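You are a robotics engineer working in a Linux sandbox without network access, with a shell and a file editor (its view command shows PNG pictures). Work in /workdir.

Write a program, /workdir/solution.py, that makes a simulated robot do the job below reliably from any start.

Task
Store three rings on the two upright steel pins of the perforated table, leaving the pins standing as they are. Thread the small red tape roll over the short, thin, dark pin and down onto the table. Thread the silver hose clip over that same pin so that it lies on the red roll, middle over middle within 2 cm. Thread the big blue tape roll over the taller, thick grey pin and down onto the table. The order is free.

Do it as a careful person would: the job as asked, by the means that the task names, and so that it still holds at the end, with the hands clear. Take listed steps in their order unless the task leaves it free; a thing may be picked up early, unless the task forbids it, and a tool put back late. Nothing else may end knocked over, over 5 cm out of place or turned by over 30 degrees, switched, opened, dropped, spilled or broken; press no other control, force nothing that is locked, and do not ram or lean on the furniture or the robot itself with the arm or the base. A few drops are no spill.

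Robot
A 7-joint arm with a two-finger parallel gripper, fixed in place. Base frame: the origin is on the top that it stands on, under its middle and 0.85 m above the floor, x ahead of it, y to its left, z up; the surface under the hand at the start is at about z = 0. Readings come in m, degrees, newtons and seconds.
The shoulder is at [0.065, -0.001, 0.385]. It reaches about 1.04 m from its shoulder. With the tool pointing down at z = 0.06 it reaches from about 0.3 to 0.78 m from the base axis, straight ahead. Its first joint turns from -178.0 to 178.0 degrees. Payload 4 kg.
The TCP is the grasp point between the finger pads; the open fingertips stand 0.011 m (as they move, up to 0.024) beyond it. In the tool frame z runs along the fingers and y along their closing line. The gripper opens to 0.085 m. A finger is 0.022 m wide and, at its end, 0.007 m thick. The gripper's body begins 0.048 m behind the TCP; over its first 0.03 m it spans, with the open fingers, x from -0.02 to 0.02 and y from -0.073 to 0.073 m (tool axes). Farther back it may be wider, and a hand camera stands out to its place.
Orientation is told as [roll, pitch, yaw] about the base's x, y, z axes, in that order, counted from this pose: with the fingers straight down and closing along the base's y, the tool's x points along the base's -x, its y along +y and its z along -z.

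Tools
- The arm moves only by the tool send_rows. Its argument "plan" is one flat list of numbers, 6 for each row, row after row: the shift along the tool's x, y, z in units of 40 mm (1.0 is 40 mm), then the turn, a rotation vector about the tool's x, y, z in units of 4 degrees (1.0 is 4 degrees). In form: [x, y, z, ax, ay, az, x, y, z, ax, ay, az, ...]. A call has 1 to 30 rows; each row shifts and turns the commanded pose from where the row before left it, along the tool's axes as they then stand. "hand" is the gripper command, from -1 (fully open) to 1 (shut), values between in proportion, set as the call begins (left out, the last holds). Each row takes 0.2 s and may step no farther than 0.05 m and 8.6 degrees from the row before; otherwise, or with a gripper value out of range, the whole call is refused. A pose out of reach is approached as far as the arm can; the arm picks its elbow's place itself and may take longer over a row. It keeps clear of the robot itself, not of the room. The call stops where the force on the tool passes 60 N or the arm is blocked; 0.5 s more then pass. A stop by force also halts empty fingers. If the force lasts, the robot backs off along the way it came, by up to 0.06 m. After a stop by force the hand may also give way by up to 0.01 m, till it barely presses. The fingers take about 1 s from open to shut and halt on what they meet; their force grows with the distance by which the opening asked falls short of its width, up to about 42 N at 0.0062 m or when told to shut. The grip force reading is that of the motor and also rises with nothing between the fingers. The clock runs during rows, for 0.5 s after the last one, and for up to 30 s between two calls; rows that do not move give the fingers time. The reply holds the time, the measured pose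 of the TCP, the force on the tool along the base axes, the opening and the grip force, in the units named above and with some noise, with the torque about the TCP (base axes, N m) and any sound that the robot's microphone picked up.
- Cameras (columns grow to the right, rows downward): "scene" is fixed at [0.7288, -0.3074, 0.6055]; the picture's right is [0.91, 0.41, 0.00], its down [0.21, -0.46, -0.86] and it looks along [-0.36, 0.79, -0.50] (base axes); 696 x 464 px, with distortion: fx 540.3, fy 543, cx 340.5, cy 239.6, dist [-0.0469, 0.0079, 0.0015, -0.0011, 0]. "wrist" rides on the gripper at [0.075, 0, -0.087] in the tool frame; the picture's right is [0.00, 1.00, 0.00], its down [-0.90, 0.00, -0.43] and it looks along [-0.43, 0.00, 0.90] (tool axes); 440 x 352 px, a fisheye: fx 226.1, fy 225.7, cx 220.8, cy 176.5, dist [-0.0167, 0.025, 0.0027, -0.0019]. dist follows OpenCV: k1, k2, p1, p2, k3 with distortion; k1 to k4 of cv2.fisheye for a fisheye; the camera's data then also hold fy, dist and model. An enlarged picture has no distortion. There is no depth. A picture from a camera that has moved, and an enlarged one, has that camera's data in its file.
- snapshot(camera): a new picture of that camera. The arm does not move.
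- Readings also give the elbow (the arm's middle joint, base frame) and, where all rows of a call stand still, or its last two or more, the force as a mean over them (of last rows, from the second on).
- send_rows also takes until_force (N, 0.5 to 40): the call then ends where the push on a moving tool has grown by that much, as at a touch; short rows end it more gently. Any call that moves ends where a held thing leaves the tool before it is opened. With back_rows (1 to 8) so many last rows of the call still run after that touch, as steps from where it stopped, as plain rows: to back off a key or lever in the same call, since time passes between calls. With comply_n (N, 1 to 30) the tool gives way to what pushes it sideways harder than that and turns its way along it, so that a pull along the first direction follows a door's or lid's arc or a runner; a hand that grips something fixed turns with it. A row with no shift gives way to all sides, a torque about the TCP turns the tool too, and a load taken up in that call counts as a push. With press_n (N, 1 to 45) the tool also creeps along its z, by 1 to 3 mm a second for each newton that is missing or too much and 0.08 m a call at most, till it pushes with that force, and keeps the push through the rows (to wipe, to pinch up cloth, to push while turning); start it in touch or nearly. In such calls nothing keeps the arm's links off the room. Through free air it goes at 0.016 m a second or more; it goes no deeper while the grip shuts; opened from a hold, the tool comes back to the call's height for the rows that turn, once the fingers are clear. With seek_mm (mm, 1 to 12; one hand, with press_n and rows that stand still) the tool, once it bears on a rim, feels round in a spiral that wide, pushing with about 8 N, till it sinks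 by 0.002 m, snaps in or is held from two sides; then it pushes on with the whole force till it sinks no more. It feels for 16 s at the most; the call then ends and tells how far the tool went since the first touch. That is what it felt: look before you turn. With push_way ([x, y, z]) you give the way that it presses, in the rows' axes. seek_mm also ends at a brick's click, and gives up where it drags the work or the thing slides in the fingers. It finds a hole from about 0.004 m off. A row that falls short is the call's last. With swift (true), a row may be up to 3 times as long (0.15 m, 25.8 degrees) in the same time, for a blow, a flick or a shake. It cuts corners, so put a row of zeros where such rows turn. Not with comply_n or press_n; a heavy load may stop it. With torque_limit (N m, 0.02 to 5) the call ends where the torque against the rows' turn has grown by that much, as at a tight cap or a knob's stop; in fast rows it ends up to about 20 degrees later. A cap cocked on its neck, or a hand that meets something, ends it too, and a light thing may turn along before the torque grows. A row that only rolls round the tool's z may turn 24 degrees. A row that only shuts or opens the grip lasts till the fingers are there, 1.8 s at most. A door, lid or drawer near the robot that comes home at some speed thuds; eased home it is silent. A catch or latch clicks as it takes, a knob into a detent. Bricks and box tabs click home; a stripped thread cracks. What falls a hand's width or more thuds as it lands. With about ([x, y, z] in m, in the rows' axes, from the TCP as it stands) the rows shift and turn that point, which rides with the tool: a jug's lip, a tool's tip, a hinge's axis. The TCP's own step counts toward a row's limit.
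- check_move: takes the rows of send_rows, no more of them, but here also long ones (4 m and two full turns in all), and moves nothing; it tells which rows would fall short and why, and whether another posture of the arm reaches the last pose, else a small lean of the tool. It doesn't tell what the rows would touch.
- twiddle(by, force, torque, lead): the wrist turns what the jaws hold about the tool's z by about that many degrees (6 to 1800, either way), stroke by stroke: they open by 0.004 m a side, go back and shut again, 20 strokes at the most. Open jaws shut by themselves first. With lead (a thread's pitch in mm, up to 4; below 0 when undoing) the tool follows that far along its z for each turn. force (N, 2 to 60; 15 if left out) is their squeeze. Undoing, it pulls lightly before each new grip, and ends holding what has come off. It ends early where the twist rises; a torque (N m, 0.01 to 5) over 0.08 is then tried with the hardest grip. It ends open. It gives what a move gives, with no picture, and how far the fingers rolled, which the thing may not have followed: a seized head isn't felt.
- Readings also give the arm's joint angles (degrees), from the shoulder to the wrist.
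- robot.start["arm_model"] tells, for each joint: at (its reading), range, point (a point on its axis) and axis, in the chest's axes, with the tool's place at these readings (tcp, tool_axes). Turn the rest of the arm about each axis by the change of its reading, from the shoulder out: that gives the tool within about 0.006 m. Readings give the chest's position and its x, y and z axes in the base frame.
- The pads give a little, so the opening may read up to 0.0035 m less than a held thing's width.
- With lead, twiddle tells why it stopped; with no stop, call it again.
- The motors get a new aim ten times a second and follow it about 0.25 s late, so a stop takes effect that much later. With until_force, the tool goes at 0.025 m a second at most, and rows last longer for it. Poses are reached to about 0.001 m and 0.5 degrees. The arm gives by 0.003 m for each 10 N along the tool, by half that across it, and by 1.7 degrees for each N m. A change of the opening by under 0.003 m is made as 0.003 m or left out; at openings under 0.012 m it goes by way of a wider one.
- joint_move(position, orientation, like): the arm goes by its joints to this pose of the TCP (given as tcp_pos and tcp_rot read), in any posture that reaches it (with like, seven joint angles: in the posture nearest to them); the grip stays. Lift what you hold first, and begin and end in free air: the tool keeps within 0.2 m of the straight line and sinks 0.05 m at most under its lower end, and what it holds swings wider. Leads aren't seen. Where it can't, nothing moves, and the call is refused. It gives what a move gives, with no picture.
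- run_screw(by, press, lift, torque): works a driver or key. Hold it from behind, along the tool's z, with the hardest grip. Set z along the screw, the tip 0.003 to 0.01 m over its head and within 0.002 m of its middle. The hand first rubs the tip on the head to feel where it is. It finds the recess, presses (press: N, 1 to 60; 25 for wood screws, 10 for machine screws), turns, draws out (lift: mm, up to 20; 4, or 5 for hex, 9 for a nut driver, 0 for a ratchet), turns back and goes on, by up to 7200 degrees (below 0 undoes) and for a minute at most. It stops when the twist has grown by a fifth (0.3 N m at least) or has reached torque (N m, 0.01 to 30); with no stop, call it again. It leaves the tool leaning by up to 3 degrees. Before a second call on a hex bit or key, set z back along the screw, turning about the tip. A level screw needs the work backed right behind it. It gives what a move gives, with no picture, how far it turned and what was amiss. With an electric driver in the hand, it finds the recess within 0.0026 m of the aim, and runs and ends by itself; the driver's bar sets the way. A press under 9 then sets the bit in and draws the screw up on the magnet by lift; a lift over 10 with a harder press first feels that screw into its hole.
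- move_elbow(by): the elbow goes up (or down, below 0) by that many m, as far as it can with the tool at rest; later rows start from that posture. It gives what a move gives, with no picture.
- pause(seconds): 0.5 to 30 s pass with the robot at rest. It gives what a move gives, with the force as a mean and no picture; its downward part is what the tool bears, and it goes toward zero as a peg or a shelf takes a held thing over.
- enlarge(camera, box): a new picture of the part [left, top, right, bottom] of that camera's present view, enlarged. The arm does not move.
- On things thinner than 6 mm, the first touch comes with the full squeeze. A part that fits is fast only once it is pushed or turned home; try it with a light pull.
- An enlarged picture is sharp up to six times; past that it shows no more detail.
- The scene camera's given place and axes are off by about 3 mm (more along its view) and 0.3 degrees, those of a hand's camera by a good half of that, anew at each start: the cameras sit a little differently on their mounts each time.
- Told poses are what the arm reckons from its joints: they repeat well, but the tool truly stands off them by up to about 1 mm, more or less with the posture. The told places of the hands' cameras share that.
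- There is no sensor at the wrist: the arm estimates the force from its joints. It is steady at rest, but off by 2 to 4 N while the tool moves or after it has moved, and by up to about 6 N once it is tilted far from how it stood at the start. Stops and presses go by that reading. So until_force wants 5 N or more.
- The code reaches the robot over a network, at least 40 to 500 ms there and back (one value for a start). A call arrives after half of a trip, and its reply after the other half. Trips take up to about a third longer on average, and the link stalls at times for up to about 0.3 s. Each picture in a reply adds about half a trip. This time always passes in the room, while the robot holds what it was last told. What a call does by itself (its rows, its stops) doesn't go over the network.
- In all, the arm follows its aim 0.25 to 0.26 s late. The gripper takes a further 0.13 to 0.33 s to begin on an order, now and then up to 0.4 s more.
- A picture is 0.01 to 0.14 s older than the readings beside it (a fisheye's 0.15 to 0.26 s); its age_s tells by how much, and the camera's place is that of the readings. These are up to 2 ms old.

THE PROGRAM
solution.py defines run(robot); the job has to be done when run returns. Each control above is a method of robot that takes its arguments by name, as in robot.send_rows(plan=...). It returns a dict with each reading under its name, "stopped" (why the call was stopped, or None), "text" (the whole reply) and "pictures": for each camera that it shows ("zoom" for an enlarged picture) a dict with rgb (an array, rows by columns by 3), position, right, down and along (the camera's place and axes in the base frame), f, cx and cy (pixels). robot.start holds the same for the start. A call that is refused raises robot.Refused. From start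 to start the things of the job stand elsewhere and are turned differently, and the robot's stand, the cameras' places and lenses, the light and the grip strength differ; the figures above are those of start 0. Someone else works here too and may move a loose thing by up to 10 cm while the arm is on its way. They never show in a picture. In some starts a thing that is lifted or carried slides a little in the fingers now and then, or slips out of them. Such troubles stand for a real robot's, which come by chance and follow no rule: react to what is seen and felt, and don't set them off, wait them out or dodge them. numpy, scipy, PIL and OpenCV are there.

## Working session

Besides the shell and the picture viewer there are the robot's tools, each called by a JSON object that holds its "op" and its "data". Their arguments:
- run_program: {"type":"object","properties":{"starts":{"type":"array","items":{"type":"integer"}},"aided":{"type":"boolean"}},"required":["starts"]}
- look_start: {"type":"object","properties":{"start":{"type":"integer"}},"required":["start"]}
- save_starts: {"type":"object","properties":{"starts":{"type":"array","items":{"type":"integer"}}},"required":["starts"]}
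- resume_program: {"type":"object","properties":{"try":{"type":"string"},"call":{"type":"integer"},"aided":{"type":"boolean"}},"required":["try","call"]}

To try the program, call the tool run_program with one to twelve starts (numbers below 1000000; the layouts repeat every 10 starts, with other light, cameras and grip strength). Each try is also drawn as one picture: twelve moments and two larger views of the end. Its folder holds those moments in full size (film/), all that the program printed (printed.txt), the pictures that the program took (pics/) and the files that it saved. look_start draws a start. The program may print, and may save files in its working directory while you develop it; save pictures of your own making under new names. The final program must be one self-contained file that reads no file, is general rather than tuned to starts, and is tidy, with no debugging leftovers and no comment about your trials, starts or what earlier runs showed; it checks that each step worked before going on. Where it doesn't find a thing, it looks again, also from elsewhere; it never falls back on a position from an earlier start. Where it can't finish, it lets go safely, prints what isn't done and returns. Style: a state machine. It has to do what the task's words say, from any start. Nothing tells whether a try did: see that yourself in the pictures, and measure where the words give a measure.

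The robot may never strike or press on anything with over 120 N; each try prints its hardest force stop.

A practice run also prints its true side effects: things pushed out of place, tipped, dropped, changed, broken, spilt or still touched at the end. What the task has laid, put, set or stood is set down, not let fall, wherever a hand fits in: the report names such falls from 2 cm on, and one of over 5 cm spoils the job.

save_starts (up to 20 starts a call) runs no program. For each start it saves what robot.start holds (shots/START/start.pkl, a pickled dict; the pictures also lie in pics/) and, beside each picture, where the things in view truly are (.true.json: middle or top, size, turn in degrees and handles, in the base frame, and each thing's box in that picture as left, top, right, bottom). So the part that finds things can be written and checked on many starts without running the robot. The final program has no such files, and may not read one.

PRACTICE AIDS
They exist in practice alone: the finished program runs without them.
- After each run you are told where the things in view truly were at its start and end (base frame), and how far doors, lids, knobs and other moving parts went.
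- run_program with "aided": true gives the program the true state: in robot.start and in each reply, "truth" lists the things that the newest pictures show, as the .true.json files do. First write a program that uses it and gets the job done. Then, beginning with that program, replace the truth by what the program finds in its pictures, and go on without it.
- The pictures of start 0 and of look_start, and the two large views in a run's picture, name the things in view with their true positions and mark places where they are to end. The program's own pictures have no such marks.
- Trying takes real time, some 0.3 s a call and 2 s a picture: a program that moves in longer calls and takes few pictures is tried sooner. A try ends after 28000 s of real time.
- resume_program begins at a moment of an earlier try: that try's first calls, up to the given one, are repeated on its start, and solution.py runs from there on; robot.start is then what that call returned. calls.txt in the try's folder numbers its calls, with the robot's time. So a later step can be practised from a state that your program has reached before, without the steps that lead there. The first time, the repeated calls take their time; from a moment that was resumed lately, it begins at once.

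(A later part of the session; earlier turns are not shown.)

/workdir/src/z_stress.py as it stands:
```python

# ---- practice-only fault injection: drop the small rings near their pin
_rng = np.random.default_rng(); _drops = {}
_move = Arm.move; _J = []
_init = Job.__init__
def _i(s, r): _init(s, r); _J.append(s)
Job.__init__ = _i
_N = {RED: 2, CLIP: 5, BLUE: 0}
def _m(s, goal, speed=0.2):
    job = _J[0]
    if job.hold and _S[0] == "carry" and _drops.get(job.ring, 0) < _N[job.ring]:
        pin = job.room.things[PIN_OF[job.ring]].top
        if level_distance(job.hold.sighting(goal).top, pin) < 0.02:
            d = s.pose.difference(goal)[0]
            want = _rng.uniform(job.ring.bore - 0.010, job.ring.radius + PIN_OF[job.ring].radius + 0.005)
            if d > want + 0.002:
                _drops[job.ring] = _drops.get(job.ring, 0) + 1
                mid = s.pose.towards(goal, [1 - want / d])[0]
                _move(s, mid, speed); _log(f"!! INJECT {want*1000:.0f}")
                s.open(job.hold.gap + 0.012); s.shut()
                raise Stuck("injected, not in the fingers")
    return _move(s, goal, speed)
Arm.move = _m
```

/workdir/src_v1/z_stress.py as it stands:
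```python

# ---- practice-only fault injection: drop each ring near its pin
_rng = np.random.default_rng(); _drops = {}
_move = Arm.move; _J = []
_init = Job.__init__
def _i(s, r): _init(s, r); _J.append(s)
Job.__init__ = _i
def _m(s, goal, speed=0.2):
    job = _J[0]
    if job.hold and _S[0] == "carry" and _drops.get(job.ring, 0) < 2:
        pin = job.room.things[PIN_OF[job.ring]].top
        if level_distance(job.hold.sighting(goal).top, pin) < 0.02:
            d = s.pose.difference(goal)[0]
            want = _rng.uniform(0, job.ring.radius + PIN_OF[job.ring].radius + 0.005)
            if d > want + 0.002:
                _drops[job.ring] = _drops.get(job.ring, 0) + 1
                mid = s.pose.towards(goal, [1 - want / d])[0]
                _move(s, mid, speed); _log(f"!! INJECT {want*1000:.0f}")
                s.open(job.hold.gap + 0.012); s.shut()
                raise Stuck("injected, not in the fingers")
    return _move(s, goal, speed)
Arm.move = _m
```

```bash
cd /workdir && ls && wc -l src/*.py && cat dev/build.sh && awk 'length>100{print FILENAME":"FNR":"$0}' src/[a-f]_*.py
```

```text
dev
pics
runs
shots
solution.py
src
src_v1
start0
  153 src/a_head.py
  262 src/b_vision.py
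   63 src/c_map.py
  338 src/d_plan.py
  120 src/e_arm.py
  532 src/f_job.py
   70 src/z_dev.py
   23 src/z_stress.py
 1561 total
#!/bin/bash
cd /workdir
cat src/[a-f]_*.py > solution.py
cp solution.py dev/sol.py
[ -n "$1" ] && cat src/z_dev.py >> solution.py
[ "$1" = stress ] && cat src/z_stress.py >> solution.py
python3 -c "import ast;ast.parse(open('solution.py').read())" && wc -l solution.py
src/b_vision.py:136:    return (edge[..., 0] * (dv * dv - du * du) - edge[..., 1] * 2 * du * dv) / (du * du + dv * dv + 1e-9)
src/b_vision.py:160:    """The same for a ring seen from the side, where its wall shows its colour or streaks of light."""
src/b_vision.py:162:    upper, lower = (view.project((tops - share * ring.height * axes)[:, None] + ring.radius * outward)
src/b_vision.py:247:    fits = [fit(ring, views, guess, 0.003 * np.eye(3), 0.15 * around(guess.axis, 4)[:2], 1000, side_support)
src/b_vision.py:259:        loose = fit(ring, [view], guess, [0.007 * x, 0.002 * y, 0.007 * z], [0.35 * pivot, 0.06 * y], 10000)
src/c_map.py:37:        grey, seen = (cv2.remap(image, pixels, None, cv2.INTER_LINEAR) for image in (grey, past_fingers))
src/c_map.py:44:        shift = ((view.position - other.position) / (other.position[2] - z) + span * (1 - scale)) / pitch
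src/c_map.py:45:        warped = cv2.warpAffine(textures[other], np.array([[scale, 0, shift[1]], [0, scale, shift[0]]]),
src/c_map.py:52:        nearest = sorted(views, key=lambda other: np.linalg.norm(other.position - view.position))[1:5]
src/d_plan.py:61:        centres = self.top - (self.ring.height - size) * self.axis + (reach - size) * around(self.axis, 36)
src/d_plan.py:66:        """The widest margin that the pin can have in the bore, and its offset from the middle there.
src/d_plan.py:80:        """The tool pose that holds the ring level around a pin's axis, with its foot at a height."""
src/d_plan.py:121:            own = (level_distance(grid, sighting.top) < shape.radius + 0.025) & (heights < shape.height + 0.025)
src/d_plan.py:131:                yield seen.top + UP * shape.radius * np.sin(np.radians(seen.tilt)), shape.radius, shape.bore
src/d_plan.py:147:            least = min(least, (np.where(outside > 0, outside, np.maximum(beside, above)) - radii).min())
src/d_plan.py:163:        links = np.vstack([np.linspace(pose.to_base(UP * -0.2), wrist, 5), np.linspace(wrist, elbow, 6)])
src/d_plan.py:180:        failures = sum(np.exp(-np.sum((pose.axes - failed.axes) ** 2) / 0.4) for failed in self.failed_poses
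src/d_plan.py:225:    costs = threading_costs(room, hold) + turning_costs(pose.heading - room.bearing(hold.sighting(pose).top))
src/d_plan.py:276:            (0, 180), range(-40, 41, 10), (0, -15, 15, -30, 30), (-0.007, 0, 0.007), (0.004, 0.008)):
src/d_plan.py:288:        options.append((cost, (Hold(ring, in_tool + (ring.height + sag) * axis, axis, width), pose)))
src/d_plan.py:302:            space = min(level_distance(top, seen.top) - shape.radius - hold.ring.radius - 0.045 * (shape in PINS)
src/d_plan.py:329:        poses = [pose for a, b in zip(corners, corners[1:]) for pose in a.towards(b, np.linspace(0, 1, 14))]
src/d_plan.py:330:        if all(room.wrist_and_elbow(pose)[2] > 0.004 and room.robot_clearance(pose, spheres, ignore) > 0.008
src/d_plan.py:333:                shadows = [pose.to_base(hold.spheres[:, :3]) * (1, 1, 0) + UP * 0.008 for pose in poses]
src/e_arm.py:71:        return self._follow(self.pose.towards(goal, np.linspace(0, 1, rows + 1)[1:]), until_force=force)
src/e_arm.py:77:        rotations = Rotation.from_rotvec((joints - model["at"])[:, None] * model["axis"], degrees=True)
src/e_arm.py:83:        """Turn the joints to the given angles, in legs short enough to keep the tool near its way."""
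src/e_arm.py:88:            self.reading = self.robot.joint_move(position=pose.position.tolist(), orientation=angles.tolist(),
src/e_arm.py:100:        self.reading = self.robot.send_rows(plan=[0.0] * 6, hand=float(np.clip(1 - 2 * gap / FULL_GAP, -1, 1)))
src/f_job.py:68:        return Pose(at_height(self.room.shoulder, z) + radius * direction(bearing), attitude(bearing, lean))
src/f_job.py:113:        return "left the tool" in (self.arm.reading["stopped"] or "") or not least < self.arm.gap < most
src/f_job.py:132:        self.room.things[ring] = Sighting(at_height(top, ring.height + on_pin * SEAT_HEIGHT[ring]), UP)
src/f_job.py:146:        for (lean, slant), change, farther in product(styles, (0, 25, -25, 50, -50), (0, 0.05, 0.12, 0.2)):
src/f_job.py:152:                options.append((self.room.cost(pose, hand, floor=0.05) + abs(change) / 15 + 30 * farther, pose))
src/f_job.py:155:    def face(self, target, twist=0, styles=((0, -20), (20, 20), (30, 20), (40, 20), (45, 40)), distance=0.21):
src/f_job.py:215:        views = [self.arm.look_at(near, ring.radius + reach) for twist in (0, 60, -60) if self.face(near, twist)]
src/f_job.py:229:                    if seen.score < SURE or (looks and level_distance(seen.top, looks[0][2].top) > 0.009):
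src/f_job.py:241:        seen = recognise_held(self.ring, self.arm.look_at(guess.top, self.ring.radius + 0.016), guess)
src/f_job.py:258:        around_pin = level_distance(seen.top, self.room.things[pin].top) < ring.bore - pin.radius + 0.004
src/f_job.py:282:                for guess in candidates(ring, self.search_views, MAP_LOW, MAP_HIGH, self.taken(ring), 1):
src/f_job.py:303:            for guess in candidates(shape, self.search_views, MAP_LOW, MAP_HIGH, self.taken(shape), 1):
src/f_job.py:305:        self.room.berths = [self.room.things[ring].top for ring in (RED, BLUE) if ring in self.room.things]
src/f_job.py:353:        if last is not None and self.face(at_height(last.top, 0), 0, ((20, 0), (30, 15), (45, 35)), 0.36):
src/f_job.py:355:            guesses = candidates(ring, [view], last.top - 0.25, last.top + 0.25, self.taken(ring), 2)
src/f_job.py:356:            if any(self.inspect(ring, guess) for guess in guesses) or self.inspect(ring, last, (50, -50)):
src/f_job.py:368:            if self.picks[ring] and ring.tint and any(self.inspect_upset(ring, guess, 0.03) for guess in guesses):
src/f_job.py:398:                        and level_distance(room.things[other].top, pin_top) < ring.radius + other.radius + 0.04):
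```

```bash
cd /workdir && cat src/a_head.py src/b_vision.py
```

```text
"""Store two tape rolls and a hose clip on the upright pins of a perforated table.

The wrist camera finds the pins and rings by their circular rims and maps whatever else
stands on the table. A state machine then picks each ring, measures how it sits in the
fingers, threads it down its pin until it bears, and inspects the result.

Lengths are in metres and angles in degrees, in the base frame unless said otherwise.
"""
from contextlib import suppress
from dataclasses import dataclass, replace
from enum import Enum, auto
from functools import cached_property
from itertools import combinations_with_replacement, product

import cv2
import numpy as np
from scipy import ndimage
from scipy.spatial.transform import Rotation

UP = np.array([0.0, 0.0, 1.0])
LEVEL = np.eye(2, 3)   # the base's x and y axes


# ------------------------------------------------------------------ the things of the job

@dataclass(frozen=True)
class Shape:
    """An upright cylinder: a pin, or a ring if it has a bore."""
    name: str
    radius: float
    bore: float
    height: float
    rims: tuple          # radii of the circles that show on its top face
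    tint: tuple = None   # weights of red, green and blue that single out its colour

    def lowest(self, top, axis):
        """The height of its lowest point, given the middle of its top face and its axis."""
        return (top[..., 2] - self.height * axis[..., 2]
                - self.radius * np.hypot(axis[..., 0], axis[..., 1]))


RED = Shape("red tape roll", 0.031, 0.0175, 0.019, (0.0175, 0.0205, 0.031), (1.0, -1.0, 0.0))
BLUE = Shape("blue tape roll", 0.056, 0.0384, 0.025, (0.0384, 0.0414, 0.056), (-1.0, 0.0, 1.0))
CLIP = Shape("hose clip", 0.0209, 0.0203, 0.010, (0.0203, 0.0209))
SHORT_PIN = Shape("short pin", 0.0125, 0.0, 0.040, (0.0122,))
TALL_PIN = Shape("tall pin", 0.020, 0.0, 0.075, (0.0197,))

PINS = (TALL_PIN, SHORT_PIN)
PIN_OF = {RED: SHORT_PIN, CLIP: SHORT_PIN, BLUE: TALL_PIN}
STACK = {RED: (RED, SHORT_PIN), CLIP: (CLIP, RED, SHORT_PIN), BLUE: (BLUE, TALL_PIN)}
SEAT_HEIGHT = {RED: 0.0, CLIP: RED.height, BLUE: 0.0}
HOUSING_REACH = 0.030    # from the clip's middle to the far side of its screw housing


@dataclass(frozen=True)
class Sighting:
    """Where a shape is: the middle of its top face and its axis."""
    top: np.ndarray
    axis: np.ndarray
    score: float = 0.0
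    housing: np.ndarray = None   # unit vector towards the clip's screw housing

    @property
    def tilt(self):
        return np.degrees(np.arccos(np.clip(self.axis[2], -1, 1)))


# ------------------------------------------------------------------------------- geometry

def unit(vector):
    return vector / np.linalg.norm(vector, axis=-1, keepdims=True)


def direction(azimuth):
    """Level unit vector(s) at the given azimuth(s)."""
    angle = np.radians(azimuth)
    return np.stack([np.cos(angle), np.sin(angle), np.zeros_like(angle)], -1)


def around(axes, count):
    """So many unit vectors, evenly spread around each axis."""
    first = unit(np.cross(axes, [0.0, 1.0, 0.0]))
    frames = np.stack([first, np.cross(axes, first)], -2)
    return direction(np.arange(count) * 360 / count)[:, :2] @ frames


def azimuth_of(vector):
    return np.degrees(np.arctan2(vector[1], vector[0]))


def wrap(angle):
    return (angle + 180) % 360 - 180


def level_distance(a, b):
    return np.hypot(a[..., 0] - b[..., 0], a[..., 1] - b[..., 1])


def at_height(point, z):
    return np.array([point[0], point[1], z])


def turn(axis, angle):
    return Rotation.from_euler(axis, angle, degrees=True).as_matrix()


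def swing(start, end):
    """The least rotation that takes one unit vector to another."""
    return Rotation.align_vectors([end], [start])[0].as_matrix()


def attitude(heading, lean):
    """Tool axes with the camera towards `heading` and the fingers leaning that way."""
    return turn("z", heading) @ turn("y", -lean) @ np.diag([1.0, -1.0, -1.0])


@dataclass(frozen=True)
class Pose:
    """The TCP and the tool's axes (as columns)."""
    position: np.ndarray
    axes: np.ndarray

    @property
    def heading(self):
        return wrap(azimuth_of(self.axes[:, 1]) + 90)

    def shifted(self, shift):
        return Pose(self.position + shift, self.axes)

    def raised_to(self, z):
        return Pose(at_height(self.position, max(z, self.position[2])), self.axes)

    def to_base(self, points):
        return self.position + points @ self.axes.T

    def to_tool(self, points):
        return (points - self.position) @ self.axes

    def difference(self, other):
        """The distance and the angle between two poses."""
        return (np.linalg.norm(other.position - self.position),
                np.degrees(Rotation.from_matrix(self.axes.T @ other.axes).magnitude()))

    def towards(self, goal, fractions):
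        """Poses on the straight way to `goal`, turning with the camera away from the base."""
        start, end = (azimuth_of(p.position) + wrap(p.heading - azimuth_of(p.position))
                      for p in (self, goal))
        first, last = turn("z", -start) @ self.axes, turn("z", -end) @ goal.axes
        rest = Rotation.from_matrix(first.T @ last).as_rotvec()
        return [Pose(self.position + s * (goal.position - self.position),
                     turn("z", start + s * (end - start)) @ first
                     @ Rotation.from_rotvec(s * rest).as_matrix()) for s in fractions]


# --------------------------------------------------------------------------------- vision

SURE = 0.6            # least outline score of a sighting that is believed
LEANING = 20          # tilt from which a single view can be read in two ways
HIGHEST_REST = 0.030  # a loose ring lies on the table or on something about as low as a roll


def edge_field(rgb, faintest):
    """Edge direction at each pixel as (cos, sin) of twice its normal's angle.

    The vector has length one on a clean edge or line of either polarity, and fades where
    the relative slope of brightness falls under `faintest`.
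    """
    image = np.sqrt(rgb.astype(np.float32) + 4)
    image = cv2.GaussianBlur(image / np.median(image[::4, ::4]), (0, 0), 0.7)
    gx, gy = cv2.Scharr(image, -1, 1, 0) / 32, cv2.Scharr(image, -1, 0, 1) / 32
    mean = np.full((1, 3), 1 / 3, np.float32)
    xx, yy, xy = (cv2.transform(product, mean) for product in (gx * gx, gy * gy, gx * gy))
    tensor = cv2.GaussianBlur(np.dstack([xx - yy, 2 * xy, xx + yy]), (0, 0), 0.8)
    return tensor[..., :2] / (tensor[..., 2:] + faintest ** 2)


def tint_share(shape, rgb):
    """How clearly (0 to 1) each pixel has the shape's colour."""
    rgb = rgb.astype(np.float32)
    return np.clip(rgb @ np.float32(shape.tint) / (rgb.max(-1) + 10) * 6 - 1.3, 0, 1)


class View:
    """A picture of the wrist camera, whole (fisheye) or enlarged (pinhole)."""

    def __init__(self, picture, tool_axes, mount_error=np.zeros(3)):
        self.rgb = np.ascontiguousarray(picture["rgb"])
        self.tool_axes = tool_axes
        self.position = np.array(picture["position"]) + tool_axes @ mount_error
        self.axes = np.array([picture["right"], picture["down"], picture["along"]]).T
        self.focal = np.array([picture["f"], picture.get("fy", picture["f"])])
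        self.centre = np.array([picture["cx"], picture["cy"]])
        self.fisheye = picture["dist"] if picture.get("model") == "fisheye" else None

    @property
    def size(self):
        return np.array(self.rgb.shape[1::-1])

    def project(self, points):
        local = np.float32(points - self.position) @ np.float32(self.axes)
        x, y, z = local[..., 0], local[..., 1], local[..., 2]
        if self.fisheye is None:
            scale = 1 / np.maximum(z, 1e-3)
        else:
            off_axis = np.hypot(x, y) + 1e-9
            angle = np.arctan2(off_axis, z)
            series = np.float32([*self.fisheye[::-1], 1])
            scale = angle * np.polyval(series, angle ** 2) / off_axis
        return np.dstack([np.float32(f) * v * scale + np.float32(c) for f, v, c
                          in zip(self.focal, (x, y), self.centre)]).reshape(*z.shape, 2)

    def covers(self, pixels):
        u, v = pixels[..., 0], pixels[..., 1]
        return (u >= 0) & (v >= 0) & (u <= self.size[0] - 1) & (v <= self.size[1] - 1)

    @cached_property
    def _edge_field(self):
        return edge_field(self.rgb, 0.004)

    def edges(self, point, blur):
        """The picture's edge field, blurred by a length as it shows at a point."""
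        pixels = blur * self.focal[0] / np.linalg.norm(point - self.position)
        return cv2.GaussianBlur(self._edge_field, (0, 0), max(pixels, 0.8))

    def colours(self, points):
        """The picture's colour at a 2-D array of points, and which of them are in view."""
        pixels = self.project(points)
        rgb = cv2.remap(self.rgb, pixels, None, cv2.INTER_CUBIC, borderMode=cv2.BORDER_REPLICATE)
        return rgb, self.covers(pixels)


def level_grid(low, high, step, z):
    x, y = np.meshgrid(np.arange(low[0], high[0], step), np.arange(low[1], high[1], step),
                       indexing="ij")
    return np.dstack([x, y, np.full_like(x, z)])


def rim_map(shape, view, grid, step):
    """How well the shape's top face fits the view, for each middle on a level grid."""
    rgb, seen = view.colours(grid)
    field = edge_field(rgb, 0.007) * seen[..., None]
    half = int(shape.radius / step) + 2
    a, b = np.meshgrid(*[np.arange(-half, half + 1) * step] * 2)
    radius, angle = np.hypot(a, b), 2 * np.arctan2(b, a)
    rims = [np.maximum(0, step - abs(radius - rim)) for rim in shape.rims]
    weight = np.mean([rim / rim.sum() for rim in rims], 0)
    score = (cv2.filter2D(field[..., 0], -1, weight * np.cos(angle))
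             + cv2.filter2D(field[..., 1], -1, weight * np.sin(angle)))
    if shape.tint:
        face = (radius > shape.rims[1]) & (radius < shape.radius)
        colour = cv2.filter2D(tint_share(shape, rgb) * seen, -1, face / face.sum())
        score = (score + 1) / 2 * np.sqrt(np.maximum(colour, 0))
    return score, seen


def candidates(shape, views, low, high, taken, count, z=0.0, step=0.00125):
    """The likeliest places of a shape that stands at height z, best first.

    `taken` lists (point, radius) of other things: it can be neither there nor be seen there.
    """
    grid = level_grid(low, high, step, z + shape.height)
    total, votes = np.zeros(grid.shape[:2]), np.zeros(grid.shape[:2])
    for view in views:
        rows, columns = np.nonzero(view.covers(view.project(grid[::8, ::8])))
        if len(rows) > 50:
            part = np.s_[8 * rows.min():8 * rows.max() + 8, 8 * columns.min():8 * columns.max() + 8]
            score, seen = rim_map(shape, view, grid[part], step)
            for point, radius in taken:
                ray = point - view.position
                behind = point + ray * (z + shape.height - point[2]) / ray[2]
                seen &= level_distance(grid[part], behind) > radius
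            total[part] += cv2.dilate(score, np.ones((3, 3))) * seen
            votes[part] += seen
    total /= votes + 0.5
    for point, radius in taken:
        total[level_distance(grid, point) < radius] = 0
    found = []
    while len(found) < count and total.max() > 0.2:
        best = grid[np.unravel_index(total.argmax(), total.shape)]
        found.append(Sighting(best, UP, total.max()))
        total[level_distance(grid, best) < shape.radius + 0.01] = 0
    return found


def edge_agreement(field, pixels, steps):
    """How well (-1 to 1) the edges at some pixels run along the given steps."""
    du, dv = steps[..., 0], steps[..., 1]
    edge = cv2.remap(field, pixels, None, cv2.INTER_LINEAR)
    return (edge[..., 0] * (dv * dv - du * du) - edge[..., 1] * 2 * du * dv) / (du * du + dv * dv + 1e-9)


def outline_support(shape, view, field, tops, axes):
    """Mean agreement of the picture's edges with the shape's visible rims, for many poses."""
    averted = np.sum((view.position - tops) * axes, 1, keepdims=True) < 0
    tops, axes = tops - averted * shape.height * axes, np.where(averted, -axes, axes)
    outward = around(axes, 48)
    circles = [(rim, 0.0, 0) for rim in shape.rims] + [(shape.radius, shape.height, 1)]
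    if shape.bore:
        circles.append((shape.bore, shape.height, -1))
    total, weights = 0, 0
    for radius, depth, facing in circles:
        points = (tops - depth * axes)[:, None] + radius * outward
        pixels = view.project(points)
        agreement = edge_agreement(field, pixels, np.roll(pixels, 1, 1) - np.roll(pixels, -1, 1))
        weight = np.ones_like(agreement)
        if facing:
            weight *= 0.5 * (facing * np.einsum("ijk,ijk->ij", view.position - points, outward) > 0)
        total, weights = total + (agreement * weight).sum(1), weights + weight.sum(1)
    return total / weights


def side_support(ring, view, field, tops, axes):
    """The same for a ring seen from the side, where its wall shows its colour or streaks of light."""
    outward = around(axes, 24)
    upper, lower = (view.project((tops - share * ring.height * axes)[:, None] + ring.radius * outward)
                    for share in (0.3, 0.7))
    if ring.tint:
        wall = tint_share(ring, cv2.remap(view.rgb, (upper + lower) / 2, None, cv2.INTER_LINEAR))
    else:
        wall = edge_agreement(field, (upper + lower) / 2, upper - lower)
    facing = np.maximum(np.einsum("ik,ijk->ij", view.position - tops, outward), 1e-6)
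    return 0.4 * np.average(wall, 1, facing) + 0.6 * outline_support(ring, view, field, tops, axes)


def fit(shape, views, guess, shifts, tips=(), samples=3000, support=outline_support):
    """Refine a sighting by a shrinking random search for the best outline near a guess.

    `shifts` and `tips` are the vectors by which its top and its axis may well be off.
    """
    random = np.random.default_rng(0)
    shifts, tips = np.reshape(shifts, (-1, 3)), np.reshape(tips, (-1, 3))
    sight = unit(guess.top - views[0].position)
    visible = np.linalg.norm(shifts - 0.75 * np.outer(shifts @ sight, sight), axis=1)
    jitter = np.minimum(1, np.r_[0.0015 / visible, 0.12 / np.linalg.norm(tips, axis=1)])
    crowd = np.vstack([0 * jitter, random.normal(size=(samples, len(jitter)))])
    for scale in 0.8 ** np.arange(14):
        tops = guess.top + crowd[:, :len(shifts)] @ shifts
        axes = unit(guess.axis + crowd[:, len(shifts):] @ tips)
        scores = np.mean([support(shape, view, view.edges(guess.top, 0.0016 * scale), tops, axes)
                          for view in views], 0)
        scores -= 25 * np.maximum(0, -0.001 - shape.lowest(tops, axes))   # not inside the table
        order = np.argsort(0.004 * (crowd ** 2).sum(1) - scores)[:30]
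        parents = crowd[order]
        children = np.repeat(parents, 15, 0)
        crowd = np.vstack([parents, children + random.normal(size=children.shape) * jitter * scale])
    best = order[0]
    return Sighting(tops[best], axes[best], scores[best])


def with_housing(view, clip):
    """Add the side on which the clip's shiny screw housing stands out from its band.

    A circle with plain red all around it is no clip but the core of the red roll.
    """
    outward = around(clip.axis, 120)
    radii = np.linspace(CLIP.radius + 0.002, HOUSING_REACH, 24)[:, None]
    rgb, _ = view.colours(clip.top - 0.003 * clip.axis + outward[:, None] * radii)
    grey = rgb.min(2).astype(float)
    shine = np.minimum(np.maximum(grey / np.median(grey) - 1.1, 0).mean(1), 0.25)
    shine, red = ndimage.gaussian_filter1d([shine, tint_share(RED, rgb).mean(1)], 6, mode="wrap")
    return replace(clip, housing=outward[shine.argmax()], score=clip.score * (red.min() < 0.5))


def recognise(shape, view, guess, slack, taken):
    """Find a shape within `slack` of a guess: level, unless it clearly fits better otherwise."""
    def attempt(*arguments):
        seen = fit(shape, [view], *arguments)
        if (shape.lowest(seen.top, seen.axis) > HIGHEST_REST
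                or any(level_distance(seen.top, point) < radius for point, radius in taken)):
            return replace(seen, score=0.0)
        return with_housing(view, seen) if shape is CLIP else seen

    reach = shape.radius + slack + 0.01
    foot = SEAT_HEIGHT.get(shape, 0.0) * (guess.top[2] - shape.height > 0.01)
    starts = candidates(shape, [view], guess.top - reach, guess.top + reach, taken, 1, foot, 0.0006)
    starts.append(guess)
    best = attempt(Sighting(at_height(starts[0].top, foot + shape.height), UP), 0.002 * LEVEL)
    if shape.bore and best.score < 0.8:
        needed = best.score + 0.08
        for start in starts:
            shifts = [*0.006 * LEVEL, 0.012 * unit(start.top - view.position)]
            loose = attempt(start, shifts, 0.35 * LEVEL, 10000)
            if loose.score > needed:
                best, needed = loose, loose.score
    return best


def recognise_upset(ring, views, near, reach, taken):
    """Find a ring that leans or stands on edge, in views from several sides at once; or None."""
    spots = level_grid(near - reach, near + reach, 0.004, 0).reshape(-1, 3)
    for point, radius in taken:
        spots = spots[level_distance(spots, point) > radius]
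    fields = [view.edges(near, 0.002) for view in views]
    guesses = []
    for angles in product((40, 64, 88), range(10, 360, 20)):
        axes = np.tile(turn("yz", angles) @ UP, (len(spots), 1))
        tops = spots + np.outer(0.003 - ring.lowest(spots, axes), UP)
        scores = sum(side_support(ring, *pair, tops, axes) for pair in zip(views, fields))
        guesses.append(Sighting(tops[scores.argmax()], axes[0], scores.max()))
    fits = [fit(ring, views, guess, 0.003 * np.eye(3), 0.15 * around(guess.axis, 4)[:2], 1000, side_support)
            for guess in sorted(guesses, key=lambda guess: -guess.score)[:8]]
    best = max(fits, key=lambda seen: seen.score * (seen.tilt > LEANING))
    return best if best.tilt > LEANING and best.score > (0.7 if ring.tint else 0.4) else None


def recognise_held(ring, view, guess):
    """Find a ring in the fingers: it can slide between the pads and pivot about their line."""
    x, y, z = view.tool_axes.T
    pivot = np.cross(guess.axis, y)
    best = fit(ring, [view], guess, [0.003 * x, 0.001 * y, 0.003 * z], [0.1 * pivot, 0.02 * y])
    if best.score < SURE:
        loose = fit(ring, [view], guess, [0.007 * x, 0.002 * y, 0.007 * z], [0.35 * pivot, 0.06 * y], 10000)
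        if loose.score > best.score + 0.08:
            return loose
    return best
```

```bash
cd /workdir && cat src/c_map.py src/d_plan.py
```

```text
def mount_error(looks):
    """Solve for the wrist camera's offset on its mount from sightings of the pins.

    `looks` lists (pin, view, sighting). Returns the offset along the tool's axes, the
    pins' places and the largest disagreement that remains.
    """
    rows = [np.eye(3, 3 + 2 * len(PINS)) * 0.2]
    values = [np.zeros(3)]
    for pin, view, sighting in looks:
        ray = sighting.top - view.position
        onto_level = np.eye(2, 3) - np.outer(ray[:2] / ray[2], UP)
        place = np.eye(2, 2 * len(PINS), 2 * PINS.index(pin))
        rows.append(np.hstack([-onto_level @ view.tool_axes, place]))
        values.append(sighting.top[:2])
    rows, values = np.vstack(rows), np.concatenate(values)
    solution = np.linalg.lstsq(rows, values, rcond=None)[0]
    places = {pin: at_height(xy, pin.height) for pin, xy in zip(PINS, solution[3:].reshape(-1, 2))}
    return solution[:3], places, np.abs(rows @ solution - values)[3:].max()


def height_map(views, low, high, cell):
    """Heights of what stands on the table, by plane-sweep stereo; zero where nothing shows.

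    Each fisheye view is redrawn as if it looked straight down and is matched against its
    nearest neighbours level by level. A height counts where two views find it.
    """
    span, pitch, levels = 1.3, 0.008, np.arange(0, 0.32, 0.004)
    rays = level_grid((-span, -span), (span, span), pitch, -1.0)
    brightest = np.max([view.rgb.max(2) for view in views], 0)
    past_fingers = cv2.erode(np.float32(brightest > 0.45 * np.median(brightest)), np.ones((9, 9)))

    def texture(view):
        grey = np.float32(view.rgb).mean(2)
        grey = cv2.GaussianBlur(np.sqrt(grey / np.median(grey)), (0, 0), 0.7)
        pixels = view.project(view.position + rays)
        grey, seen = (cv2.remap(image, pixels, None, cv2.INTER_LINEAR) for image in (grey, past_fingers))
        detail = grey - cv2.GaussianBlur(grey, (0, 0), 2)
        contrast = np.sqrt(cv2.GaussianBlur(detail ** 2, (0, 0), 2.5) + 0.02 ** 2)
        return detail * cv2.erode(seen, np.ones((5, 5))) / contrast

    def match(view, other, z):
        scale = (view.position[2] - z) / (other.position[2] - z)
        shift = ((view.position - other.position) / (other.position[2] - z) + span * (1 - scale)) / pitch
        warped = cv2.warpAffine(textures[other], np.array([[scale, 0, shift[1]], [0, scale, shift[0]]]),
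                                rays.shape[:2], flags=cv2.INTER_LINEAR | cv2.WARP_INVERSE_MAP)
        return cv2.blur(textures[view] * warped, (9, 9))

    textures = {view: texture(view) for view in views}
    maps = np.zeros((len(views), *level_grid(low, high, cell, 0).shape[:2]))
    for view, heights in zip(views, maps):
        nearest = sorted(views, key=lambda other: np.linalg.norm(other.position - view.position))[1:5]
        scores = []
        for z in levels:
            a, b, c, d = (match(view, other, z) for other in nearest)
            scores.append(np.max([a + b, c + d, np.maximum(a, b) + np.maximum(c, d)], 0) / 2)
        best, z = np.max(scores, 0), levels[np.argmax(scores, 0)]
        sure = best > np.maximum(0.45, np.max(scores[:3], 0) + 0.2)
        points = view.position + rays[sure] * (view.position[2] - z[sure, None])
        cells = np.rint((points[:, :2] - low) / cell).astype(int)
        inside = ((cells >= 0) & (cells < heights.shape)).all(1)
        np.maximum.at(heights, tuple(cells[inside].T), points[inside, 2])
    return ndimage.rank_filter(np.sort(maps, 0)[-2], -4, size=3)

# ------------------------------------------------------------------- the hand and the room

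FULL_GAP = 0.085
PAD_WIDTH = 0.022
RELEASE_SLACK = {RED: 0.010, CLIP: 0.010, BLUE: 0.005}   # how much the fingers open to let go


def fingertip(gap):
    """How far the fingertips stand beyond the TCP; they swing forward as they shut."""
    return np.sqrt(0.0575 ** 2 - (gap / 2 - 0.0055) ** 2) - 0.033


def hand_spheres(gap):
    """The hand as spheres (x, y, z, radius) in the tool frame."""
    tip, pad = fingertip(gap), gap / 2
    finger = np.array([
        (0.011, pad, tip), (0.011, pad + 0.008, tip), (0.011, pad + 0.015, tip - 0.008),
        (0.0135, pad + 0.016, tip - 0.030), (0.0135, pad + 0.033, tip - 0.044),
        (0.0135, pad + 0.034, tip - 0.055), (0.008, pad + 0.036, tip - 0.057),
        (0.008, 0.066 + 0.08 * gap, -0.066 - 0.15 * gap), (0.02, 0.04, -0.09)])
    edge = np.vstack([np.linspace(a, b, 4, endpoint=False) for a, b in zip(finger, finger[1:])])
    skin = np.vstack([edge * (x, y, 1) for x in (-1, 0, 1) for y in (-1, 1)])
    body = [(0, 0, z, 0.042) for z in np.arange(-0.10, -0.2, -0.02)]
    back_box = [(-0.048, y, z, 0.016) for y in (-0.01, 0.01) for z in (-0.08, -0.10, -0.12)]
    camera = [(0.08, 0, -0.10, 0.027)] + [(0.06, y, -0.14, 0.03) for y in (-0.025, 0.025)]
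    return np.vstack([np.c_[skin, np.zeros(len(skin))], body, back_box, camera])


@dataclass(frozen=True)
class Hold:
    """How a ring sits in the fingers: its top middle and axis in the tool frame."""
    ring: Shape
    top: np.ndarray
    axis: np.ndarray
    gap: float

    @classmethod
    def planned(cls, ring, lean, side, width, tip_height):
        """A grip `width` wide with the fingertips `tip_height` over the ring's foot.

        With `side` zero the fingers span the ring, else they pinch its wall on that side.
        """
        axes = attitude(0, lean)
        depth = ring.height - tip_height
        low_corner = axes @ (-PAD_WIDTH / 2, 0, fingertip(width))
        ahead = -0.002 if side else np.interp(lean, (0, 10, 25, 45), (0.011, 0.008, 0.0045, 0.002))
        top = low_corner + (ahead, side * (ring.radius - width / 2), depth)
        return cls(ring, top @ axes, UP @ axes, width)

    @cached_property
    def level_axes(self):
        axes = attitude(0, 0)
        return swing(axes @ self.axis, UP) @ axes

    @cached_property
    def spheres(self):
        """The ring's wall as spheres in the tool frame."""
        size = min(0.009, self.ring.height / 2)
        reach = HOUSING_REACH if self.ring is CLIP else self.ring.radius
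        centres = self.top - (self.ring.height - size) * self.axis + (reach - size) * around(self.axis, 36)
        return np.c_[centres, np.full(len(centres), size)]

    @cached_property
    def pin_room(self):
        """The widest margin that the pin can have in the bore, and its offset from the middle there.

        The offset is for heading zero. It keeps a finger that reaches into the bore off the pin.
        """
        ring, pin = self.ring, PIN_OF[self.ring]
        hand = np.vstack([hand_spheres(self.gap), hand_spheres(self.gap + RELEASE_SLACK[ring])])
        centres = self.pose(UP * (SEAT_HEIGHT[ring] + ring.height), 0).to_base(hand[:, :3])
        low = centres[:, 2] - hand[:, 3] < pin.height + 0.002
        offsets = level_grid((-0.018, -0.018), (0.0185, 0.0185), 0.001, 0).reshape(-1, 3)
        to_hand = (level_distance(offsets[:, None], centres[low]) - hand[low, 3]).min(1, initial=1)
        margins = np.minimum(to_hand, ring.bore - np.linalg.norm(offsets, axis=1)) - pin.radius
        return margins.max(), offsets[margins.argmax()]

    def pose_on_pin(self, pin_top, foot, heading):
        """The tool pose that holds the ring level around a pin's axis, with its foot at a height."""
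        middle = pin_top - turn("z", heading) @ self.pin_room[1]
        return self.pose(at_height(middle, foot + self.ring.height), heading)

    def pose(self, top, heading, axis=UP):
        """The tool pose that puts the ring's top middle at `top`, along `axis`."""
        axes = turn("z", heading) @ self.level_axes
        if axis is not UP:
            axes = swing(UP, axis) @ axes
        return Pose(top - axes @ self.top, axes)

    def sighting(self, pose):
        return Sighting(pose.to_base(self.top), pose.axes @ self.axis)


class Room:
    """What is known to stand on the table, and how near the robot comes to it."""
    CELL = 0.005

    def __init__(self, arm_model, chest):
        joints = np.array(arm_model["point"]) + chest
        self.shoulder = at_height(joints[0], joints[1, 2])
        self.upper_arm = np.linalg.norm(joints[3] - joints[1])
        self.forearm = np.linalg.norm(joints[5] - joints[3])
        self.hand_length = np.linalg.norm(np.add(arm_model["tcp"], chest) - joints[5])
        self.things = {}
        self.berths = []         # where rings have lain on the bare table
        self.failed_poses = []   # to be avoided from now on
        self.corner = self.distances = None

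    def bearing(self, point):
        return azimuth_of(point - self.shoulder)

    def twist(self, pose):
        """How far the tool is turned from heading straight away from the shoulder."""
        return wrap(pose.heading - self.bearing(pose.position))

    def set_clutter(self, heights, low):
        """Keep the distance from all in a height map that is not a thing of the job."""
        grid = level_grid(low, low + self.CELL * (np.array(heights.shape) - 0.5), self.CELL, 0)
        for shape, sighting in self.things.items():
            own = (level_distance(grid, sighting.top) < shape.radius + 0.025) & (heights < shape.height + 0.025)
            heights = heights * ~own
        free = heights[..., None] <= np.arange(0, 0.42, self.CELL)
        self.corner = at_height(low, 0)
        self.distances = np.float32(ndimage.distance_transform_edt(free)) * self.CELL

    def cylinders(self, ignore):
        """(middle of the top, radius, bore) of each known obstacle."""
        for shape, seen in self.things.items():
            if shape not in ignore:
                yield seen.top + UP * shape.radius * np.sin(np.radians(seen.tilt)), shape.radius, shape.bore
                if shape is CLIP and seen.housing is not None:
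                    yield seen.top + 0.019 * seen.housing, 0.014, 0

    def clearance(self, centres, radii=0.0, ignore=()):
        """The least distance from some spheres to any obstacle."""
        least = 0.1
        if self.distances is not None:
            cells = ((centres - self.corner) / self.CELL).T
            distances = ndimage.map_coordinates(self.distances, cells, order=1, mode="nearest")
            least = min(least, (np.where(distances > 0, distances, -1e-3) - radii).min())
        for top, radius, bore in self.cylinders(ignore):
            off_axis = level_distance(centres, top)
            beside = np.maximum(off_axis - radius, bore - off_axis if bore else -1)
            above = centres[:, 2] - top[2]
            outside = np.hypot(np.maximum(beside, 0), np.maximum(above, 0))
            least = min(least, (np.where(outside > 0, outside, np.maximum(beside, above)) - radii).min())
        return least

    def wrist_and_elbow(self, pose):
        """The arm's outer joints with the elbow up, and how much reach it has to spare."""
        wrist = pose.position - self.hand_length * pose.axes[:, 2]
        span = np.linalg.norm(wrist - self.shoulder)
        out = (wrist - self.shoulder) / span
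        along = (span ** 2 + self.upper_arm ** 2 - self.forearm ** 2) / (2 * span)
        rise = np.sqrt(max(self.upper_arm ** 2 - along ** 2, 0))
        elbow = self.shoulder + along * out + rise * unit(UP - out * out[2])
        return wrist, elbow, min(self.upper_arm + self.forearm - span, span - 0.28)

    def robot_clearance(self, pose, spheres, ignore=()):
        """Clearance of the hand (given as spheres) and, with a margin, of the arm behind it."""
        wrist, elbow, _ = self.wrist_and_elbow(pose)
        links = np.vstack([np.linspace(pose.to_base(UP * -0.2), wrist, 5), np.linspace(wrist, elbow, 6)])
        radii = np.r_[spheres[:, 3], np.linspace(0.055, 0.075, 5), np.linspace(0.075, 0.11, 6)]
        return self.clearance(np.vstack([pose.to_base(spheres[:, :3]), links]), radii, ignore)

    def cost(self, pose, spheres, ignore=(), floor=0.0):
        """How awkward a pose is; infinite if it is out of reach or collides."""
        wrist, elbow, spare = self.wrist_and_elbow(pose)
        lowest = (pose.to_base(spheres[:, :3])[:, 2] - spheres[:, 3]).min()
        if spare < 0.008 or lowest < floor:
            return np.inf
        clearance = self.robot_clearance(pose, spheres, ignore)
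        if clearance <= 0:
            return np.inf
        # The wrist works well when it is bent inwards or sideways, not straight or backwards.
        side = direction(self.bearing(wrist) + 90)
        inwards = np.cross(side, unit(wrist - elbow))
        bend = np.hypot(max(inwards @ pose.axes[:, 2], 0), side @ pose.axes[:, 2])
        failures = sum(np.exp(-np.sum((pose.axes - failed.axes) ** 2) / 0.4) for failed in self.failed_poses
                       if np.linalg.norm(pose.position - failed.position) < 0.025)
        return (8 * np.exp(-clearance / 0.006) + 8 * np.exp(-spare / 0.012)
                + 2 * np.exp(-(bend / 0.32) ** 2) + (self.twist(pose) / 110) ** 2 + 5 * failures)


# ------------------------------------------------------------------------------- planning

SPANNED = (RED, CLIP)   # these fit between the fingers; the blue roll is pinched by its wall
TWISTS = np.arange(-90, 91, 10)
LEANS = {RED: range(0, 46, 5), CLIP: range(0, 46, 5), BLUE: (40, 45, 50)}
IDEAL_LEAN = {RED: 10, CLIP: 10, BLUE: 45}
TIP_HEIGHT = {RED: 0.003, CLIP: 0.0015, BLUE: 0.007}
GRIP_WIDTH = {RED: 0.062, CLIP: 0.042, BLUE: 0.021}
APPROACH_GAP = {RED: 0.080, CLIP: 0.064, BLUE: 0.043}


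def cheapest(options):
    """The choice with the least finite cost among (cost, choice) pairs, or None."""
    cost, choice = min(options, key=lambda option: option[0], default=(np.inf, None))
    return choice if np.isfinite(cost) else None


def threading_costs(room, hold):
    """The cost of setting the held ring down on its pin with each of the twists."""
    ring, pin = hold.ring, PIN_OF[hold.ring]
    pin_top = room.things[pin].top
    hand = np.vstack([hand_spheres(hold.gap), hand_spheres(hold.gap + RELEASE_SLACK[ring])])
    margin = hold.pin_room[0]
    costs = np.full(len(TWISTS), 10 * np.exp(-margin / 0.003) if margin > 0.001 else np.inf)
    for i, heading in enumerate(room.bearing(pin_top) + TWISTS):
        pose = hold.pose_on_pin(pin_top, SEAT_HEIGHT[ring], heading)
        wall = room.clearance(pose.to_base(hold.spheres[:, :3]), hold.spheres[:, 3], STACK[ring])
        costs[i] += room.cost(pose, hand, STACK[ring], SEAT_HEIGHT[ring] - 0.005)
        costs[i] += 4 * np.exp(-wall / 0.006) if wall > -0.001 else np.inf
    return costs


def turning_costs(twist):
    """The cost of turning the hand from one twist to each of the twists."""
    return abs(TWISTS - wrap(twist)) / 120


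def plan_threading(room, hold, pose):
    """The best heading for threading the ring that is now held at `pose`, or None."""
    costs = threading_costs(room, hold) + turning_costs(pose.heading - room.bearing(hold.sighting(pose).top))
    return cheapest(zip(costs, room.bearing(room.things[PIN_OF[hold.ring]].top) + TWISTS))


def housing_grip(sighting, heading):
    """Cost and width of a grip across the clip, given where its screw housing lies."""
    off_line = abs(wrap(2 * (azimuth_of(sighting.housing) - heading - 90))) / 2
    cost = np.interp(off_line, [0, 12, 25, 50, 65, 90], [2.5, 2.5, 5, 5, 0.3, 0])
    return cost, off_line < 55


def plan_grip(room, ring, threaded=True):
    """The best way to take a ring, as (hold, tool pose), or None if there is none."""
    seen = room.things[ring]
    axis = seen.axis if seen.tilt > 6 else UP
    best_cost, best = np.inf, None
    for lean, side, extra in product(LEANS[ring], (0,) if ring in SPANNED else (-1, 1), (0, 0.003)):
        hold = Hold.planned(ring, lean, side, GRIP_WIDTH[ring], TIP_HEIGHT[ring] + extra)
        base_cost = ((lean - IDEAL_LEAN[ring]) / 25) ** 2 + 1000 * extra
        if base_cost >= best_cost:
            continue
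        onward = threading_costs(room, hold) if threaded else np.zeros(len(TWISTS))
        hand = np.vstack([hand_spheres(hold.gap), hand_spheres(APPROACH_GAP[ring])])
        for twist in TWISTS:
            heading, top = room.bearing(seen.top) + twist, seen.top
            cost = base_cost + (onward + turning_costs(twist)).min()
            if cost >= best_cost:
                continue
            if seen.housing is not None:
                awkward, on_housing = housing_grip(seen, heading)
                across = direction(heading + 90)
                cost += awkward
                top = top + on_housing * 0.0035 * np.sign(across @ seen.housing) * across
            pose = hold.pose(top, heading, axis)
            cost += room.cost(pose, hand, (ring,), 0.0005)
            if cost < best_cost:
                best_cost, best = cost, (hold, pose)
    return best


def plan_righting(room, ring):
    """A grip across a ring that leans or stands on edge, as (hold, tool pose), or None.

    The hold understates a steep tilt: laid down as if level, the ring touches the table
    with its edge and then topples flat by itself.
    """
    seen, width = room.things[ring], GRIP_WIDTH[ring]
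    middle = seen.top - seen.axis * ring.height / 2
    hand = np.vstack([hand_spheres(width), hand_spheres(APPROACH_GAP[ring])])
    options = []
    for sense, lean, roll, ahead, depth in product(
            (0, 180), range(-40, 41, 10), (0, -15, 15, -30, 30), (-0.007, 0, 0.007), (0.004, 0.008)):
        axes = (Rotation.from_rotvec(roll * seen.axis, degrees=True).as_matrix()
                @ attitude(azimuth_of(seen.axis) + sense, lean))
        in_tool = np.array([ahead, 0, fingertip(width) - depth])
        pose = Pose(middle - axes @ in_tool, axes)
        x, _, z = seen.axis @ axes
        tilt = np.degrees(np.arctan(x / z))
        stated = np.clip(tilt, -40, 40)
        sag = ring.lowest(UP * ring.height / 2, turn("y", tilt - stated) @ UP)
        axis = turn("y", stated) @ -UP
        cost = (room.cost(pose, hand, (ring,), 0.0005)
                + (lean / 40) ** 2 + (roll / 25) ** 2 + 50 * abs(ahead) - 200 * depth)
        options.append((cost, (Hold(ring, in_tool + (ring.height + sag) * axis, axis, width), pose)))
    return cheapest(options)


def plan_put_down(room, hold, near):
    """The tool pose that lays the held ring on a free spot, or None.

    The spots lie between the places where rings have been seen on the bare table.
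    """
    hand = hand_spheres(hold.gap + RELEASE_SLACK[hold.ring])
    options = []
    for a, b in combinations_with_replacement(room.berths[:6], 2):
        for spot in np.linspace(a, b, int(level_distance(a, b) / 0.03) + 1):
            top = at_height(spot, hold.ring.height)
            space = min(level_distance(top, seen.top) - shape.radius - hold.ring.radius - 0.045 * (shape in PINS)
                        for shape, seen in room.things.items() if shape is not hold.ring)
            for twist in (-40, 0, 40) if space > 0.02 else ():
                pose = hold.pose(top, room.bearing(top) + twist)
                cost = room.cost(pose, hand, (hold.ring,), -0.008) + 5 * np.exp(-space / 0.03)
                options.append((cost + 5 * level_distance(top, near), pose))
    return cheapest(options)


def plan_route(room, start, goal, hand, hold):
    """Waypoints of a low and short clear way between two poses, or None.

    A held ring gets a wider berth, in case it slides, and goes around other things rather
    than over them, in case it slips.
    """
    spheres = np.vstack([hand, hold.spheres + (0, 0, 0, 0.003)]) if hold else hand
    ignore = (hold.ring,) if hold else ()
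    across = direction(azimuth_of(goal.position - start.position) + 90)
    levels = np.arange(min(start.position[2], goal.position[2], 0.45), 0.46, 0.01)
    best_cost, best = np.inf, None
    for cost, z, aside in sorted((z + 0.4 * abs(aside), z, aside)
                                 for z, aside in product(levels, (0, 0.05, -0.05, 0.10, -0.10))):
        if cost >= best_cost:
            break
        first, last = start.raised_to(z), goal.raised_to(z)
        bend = [first.towards(last, [0.5])[0].shifted(aside * across)] if aside else []
        corners = [first, *bend, last]
        poses = [pose for a, b in zip(corners, corners[1:]) for pose in a.towards(b, np.linspace(0, 1, 14))]
        if all(room.wrist_and_elbow(pose)[2] > 0.004 and room.robot_clearance(pose, spheres, ignore) > 0.008
               for pose in poses):
            if hold:
                shadows = [pose.to_base(hold.spheres[:, :3]) * (1, 1, 0) + UP * 0.008 for pose in poses]
                cost += 0.15 * np.mean([room.clearance(shadow, 0, STACK[hold.ring]) < 0.008
                                        for shadow in shadows])
            if cost < best_cost:
                best_cost, best = cost, [*corners, goal]
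    return best
```

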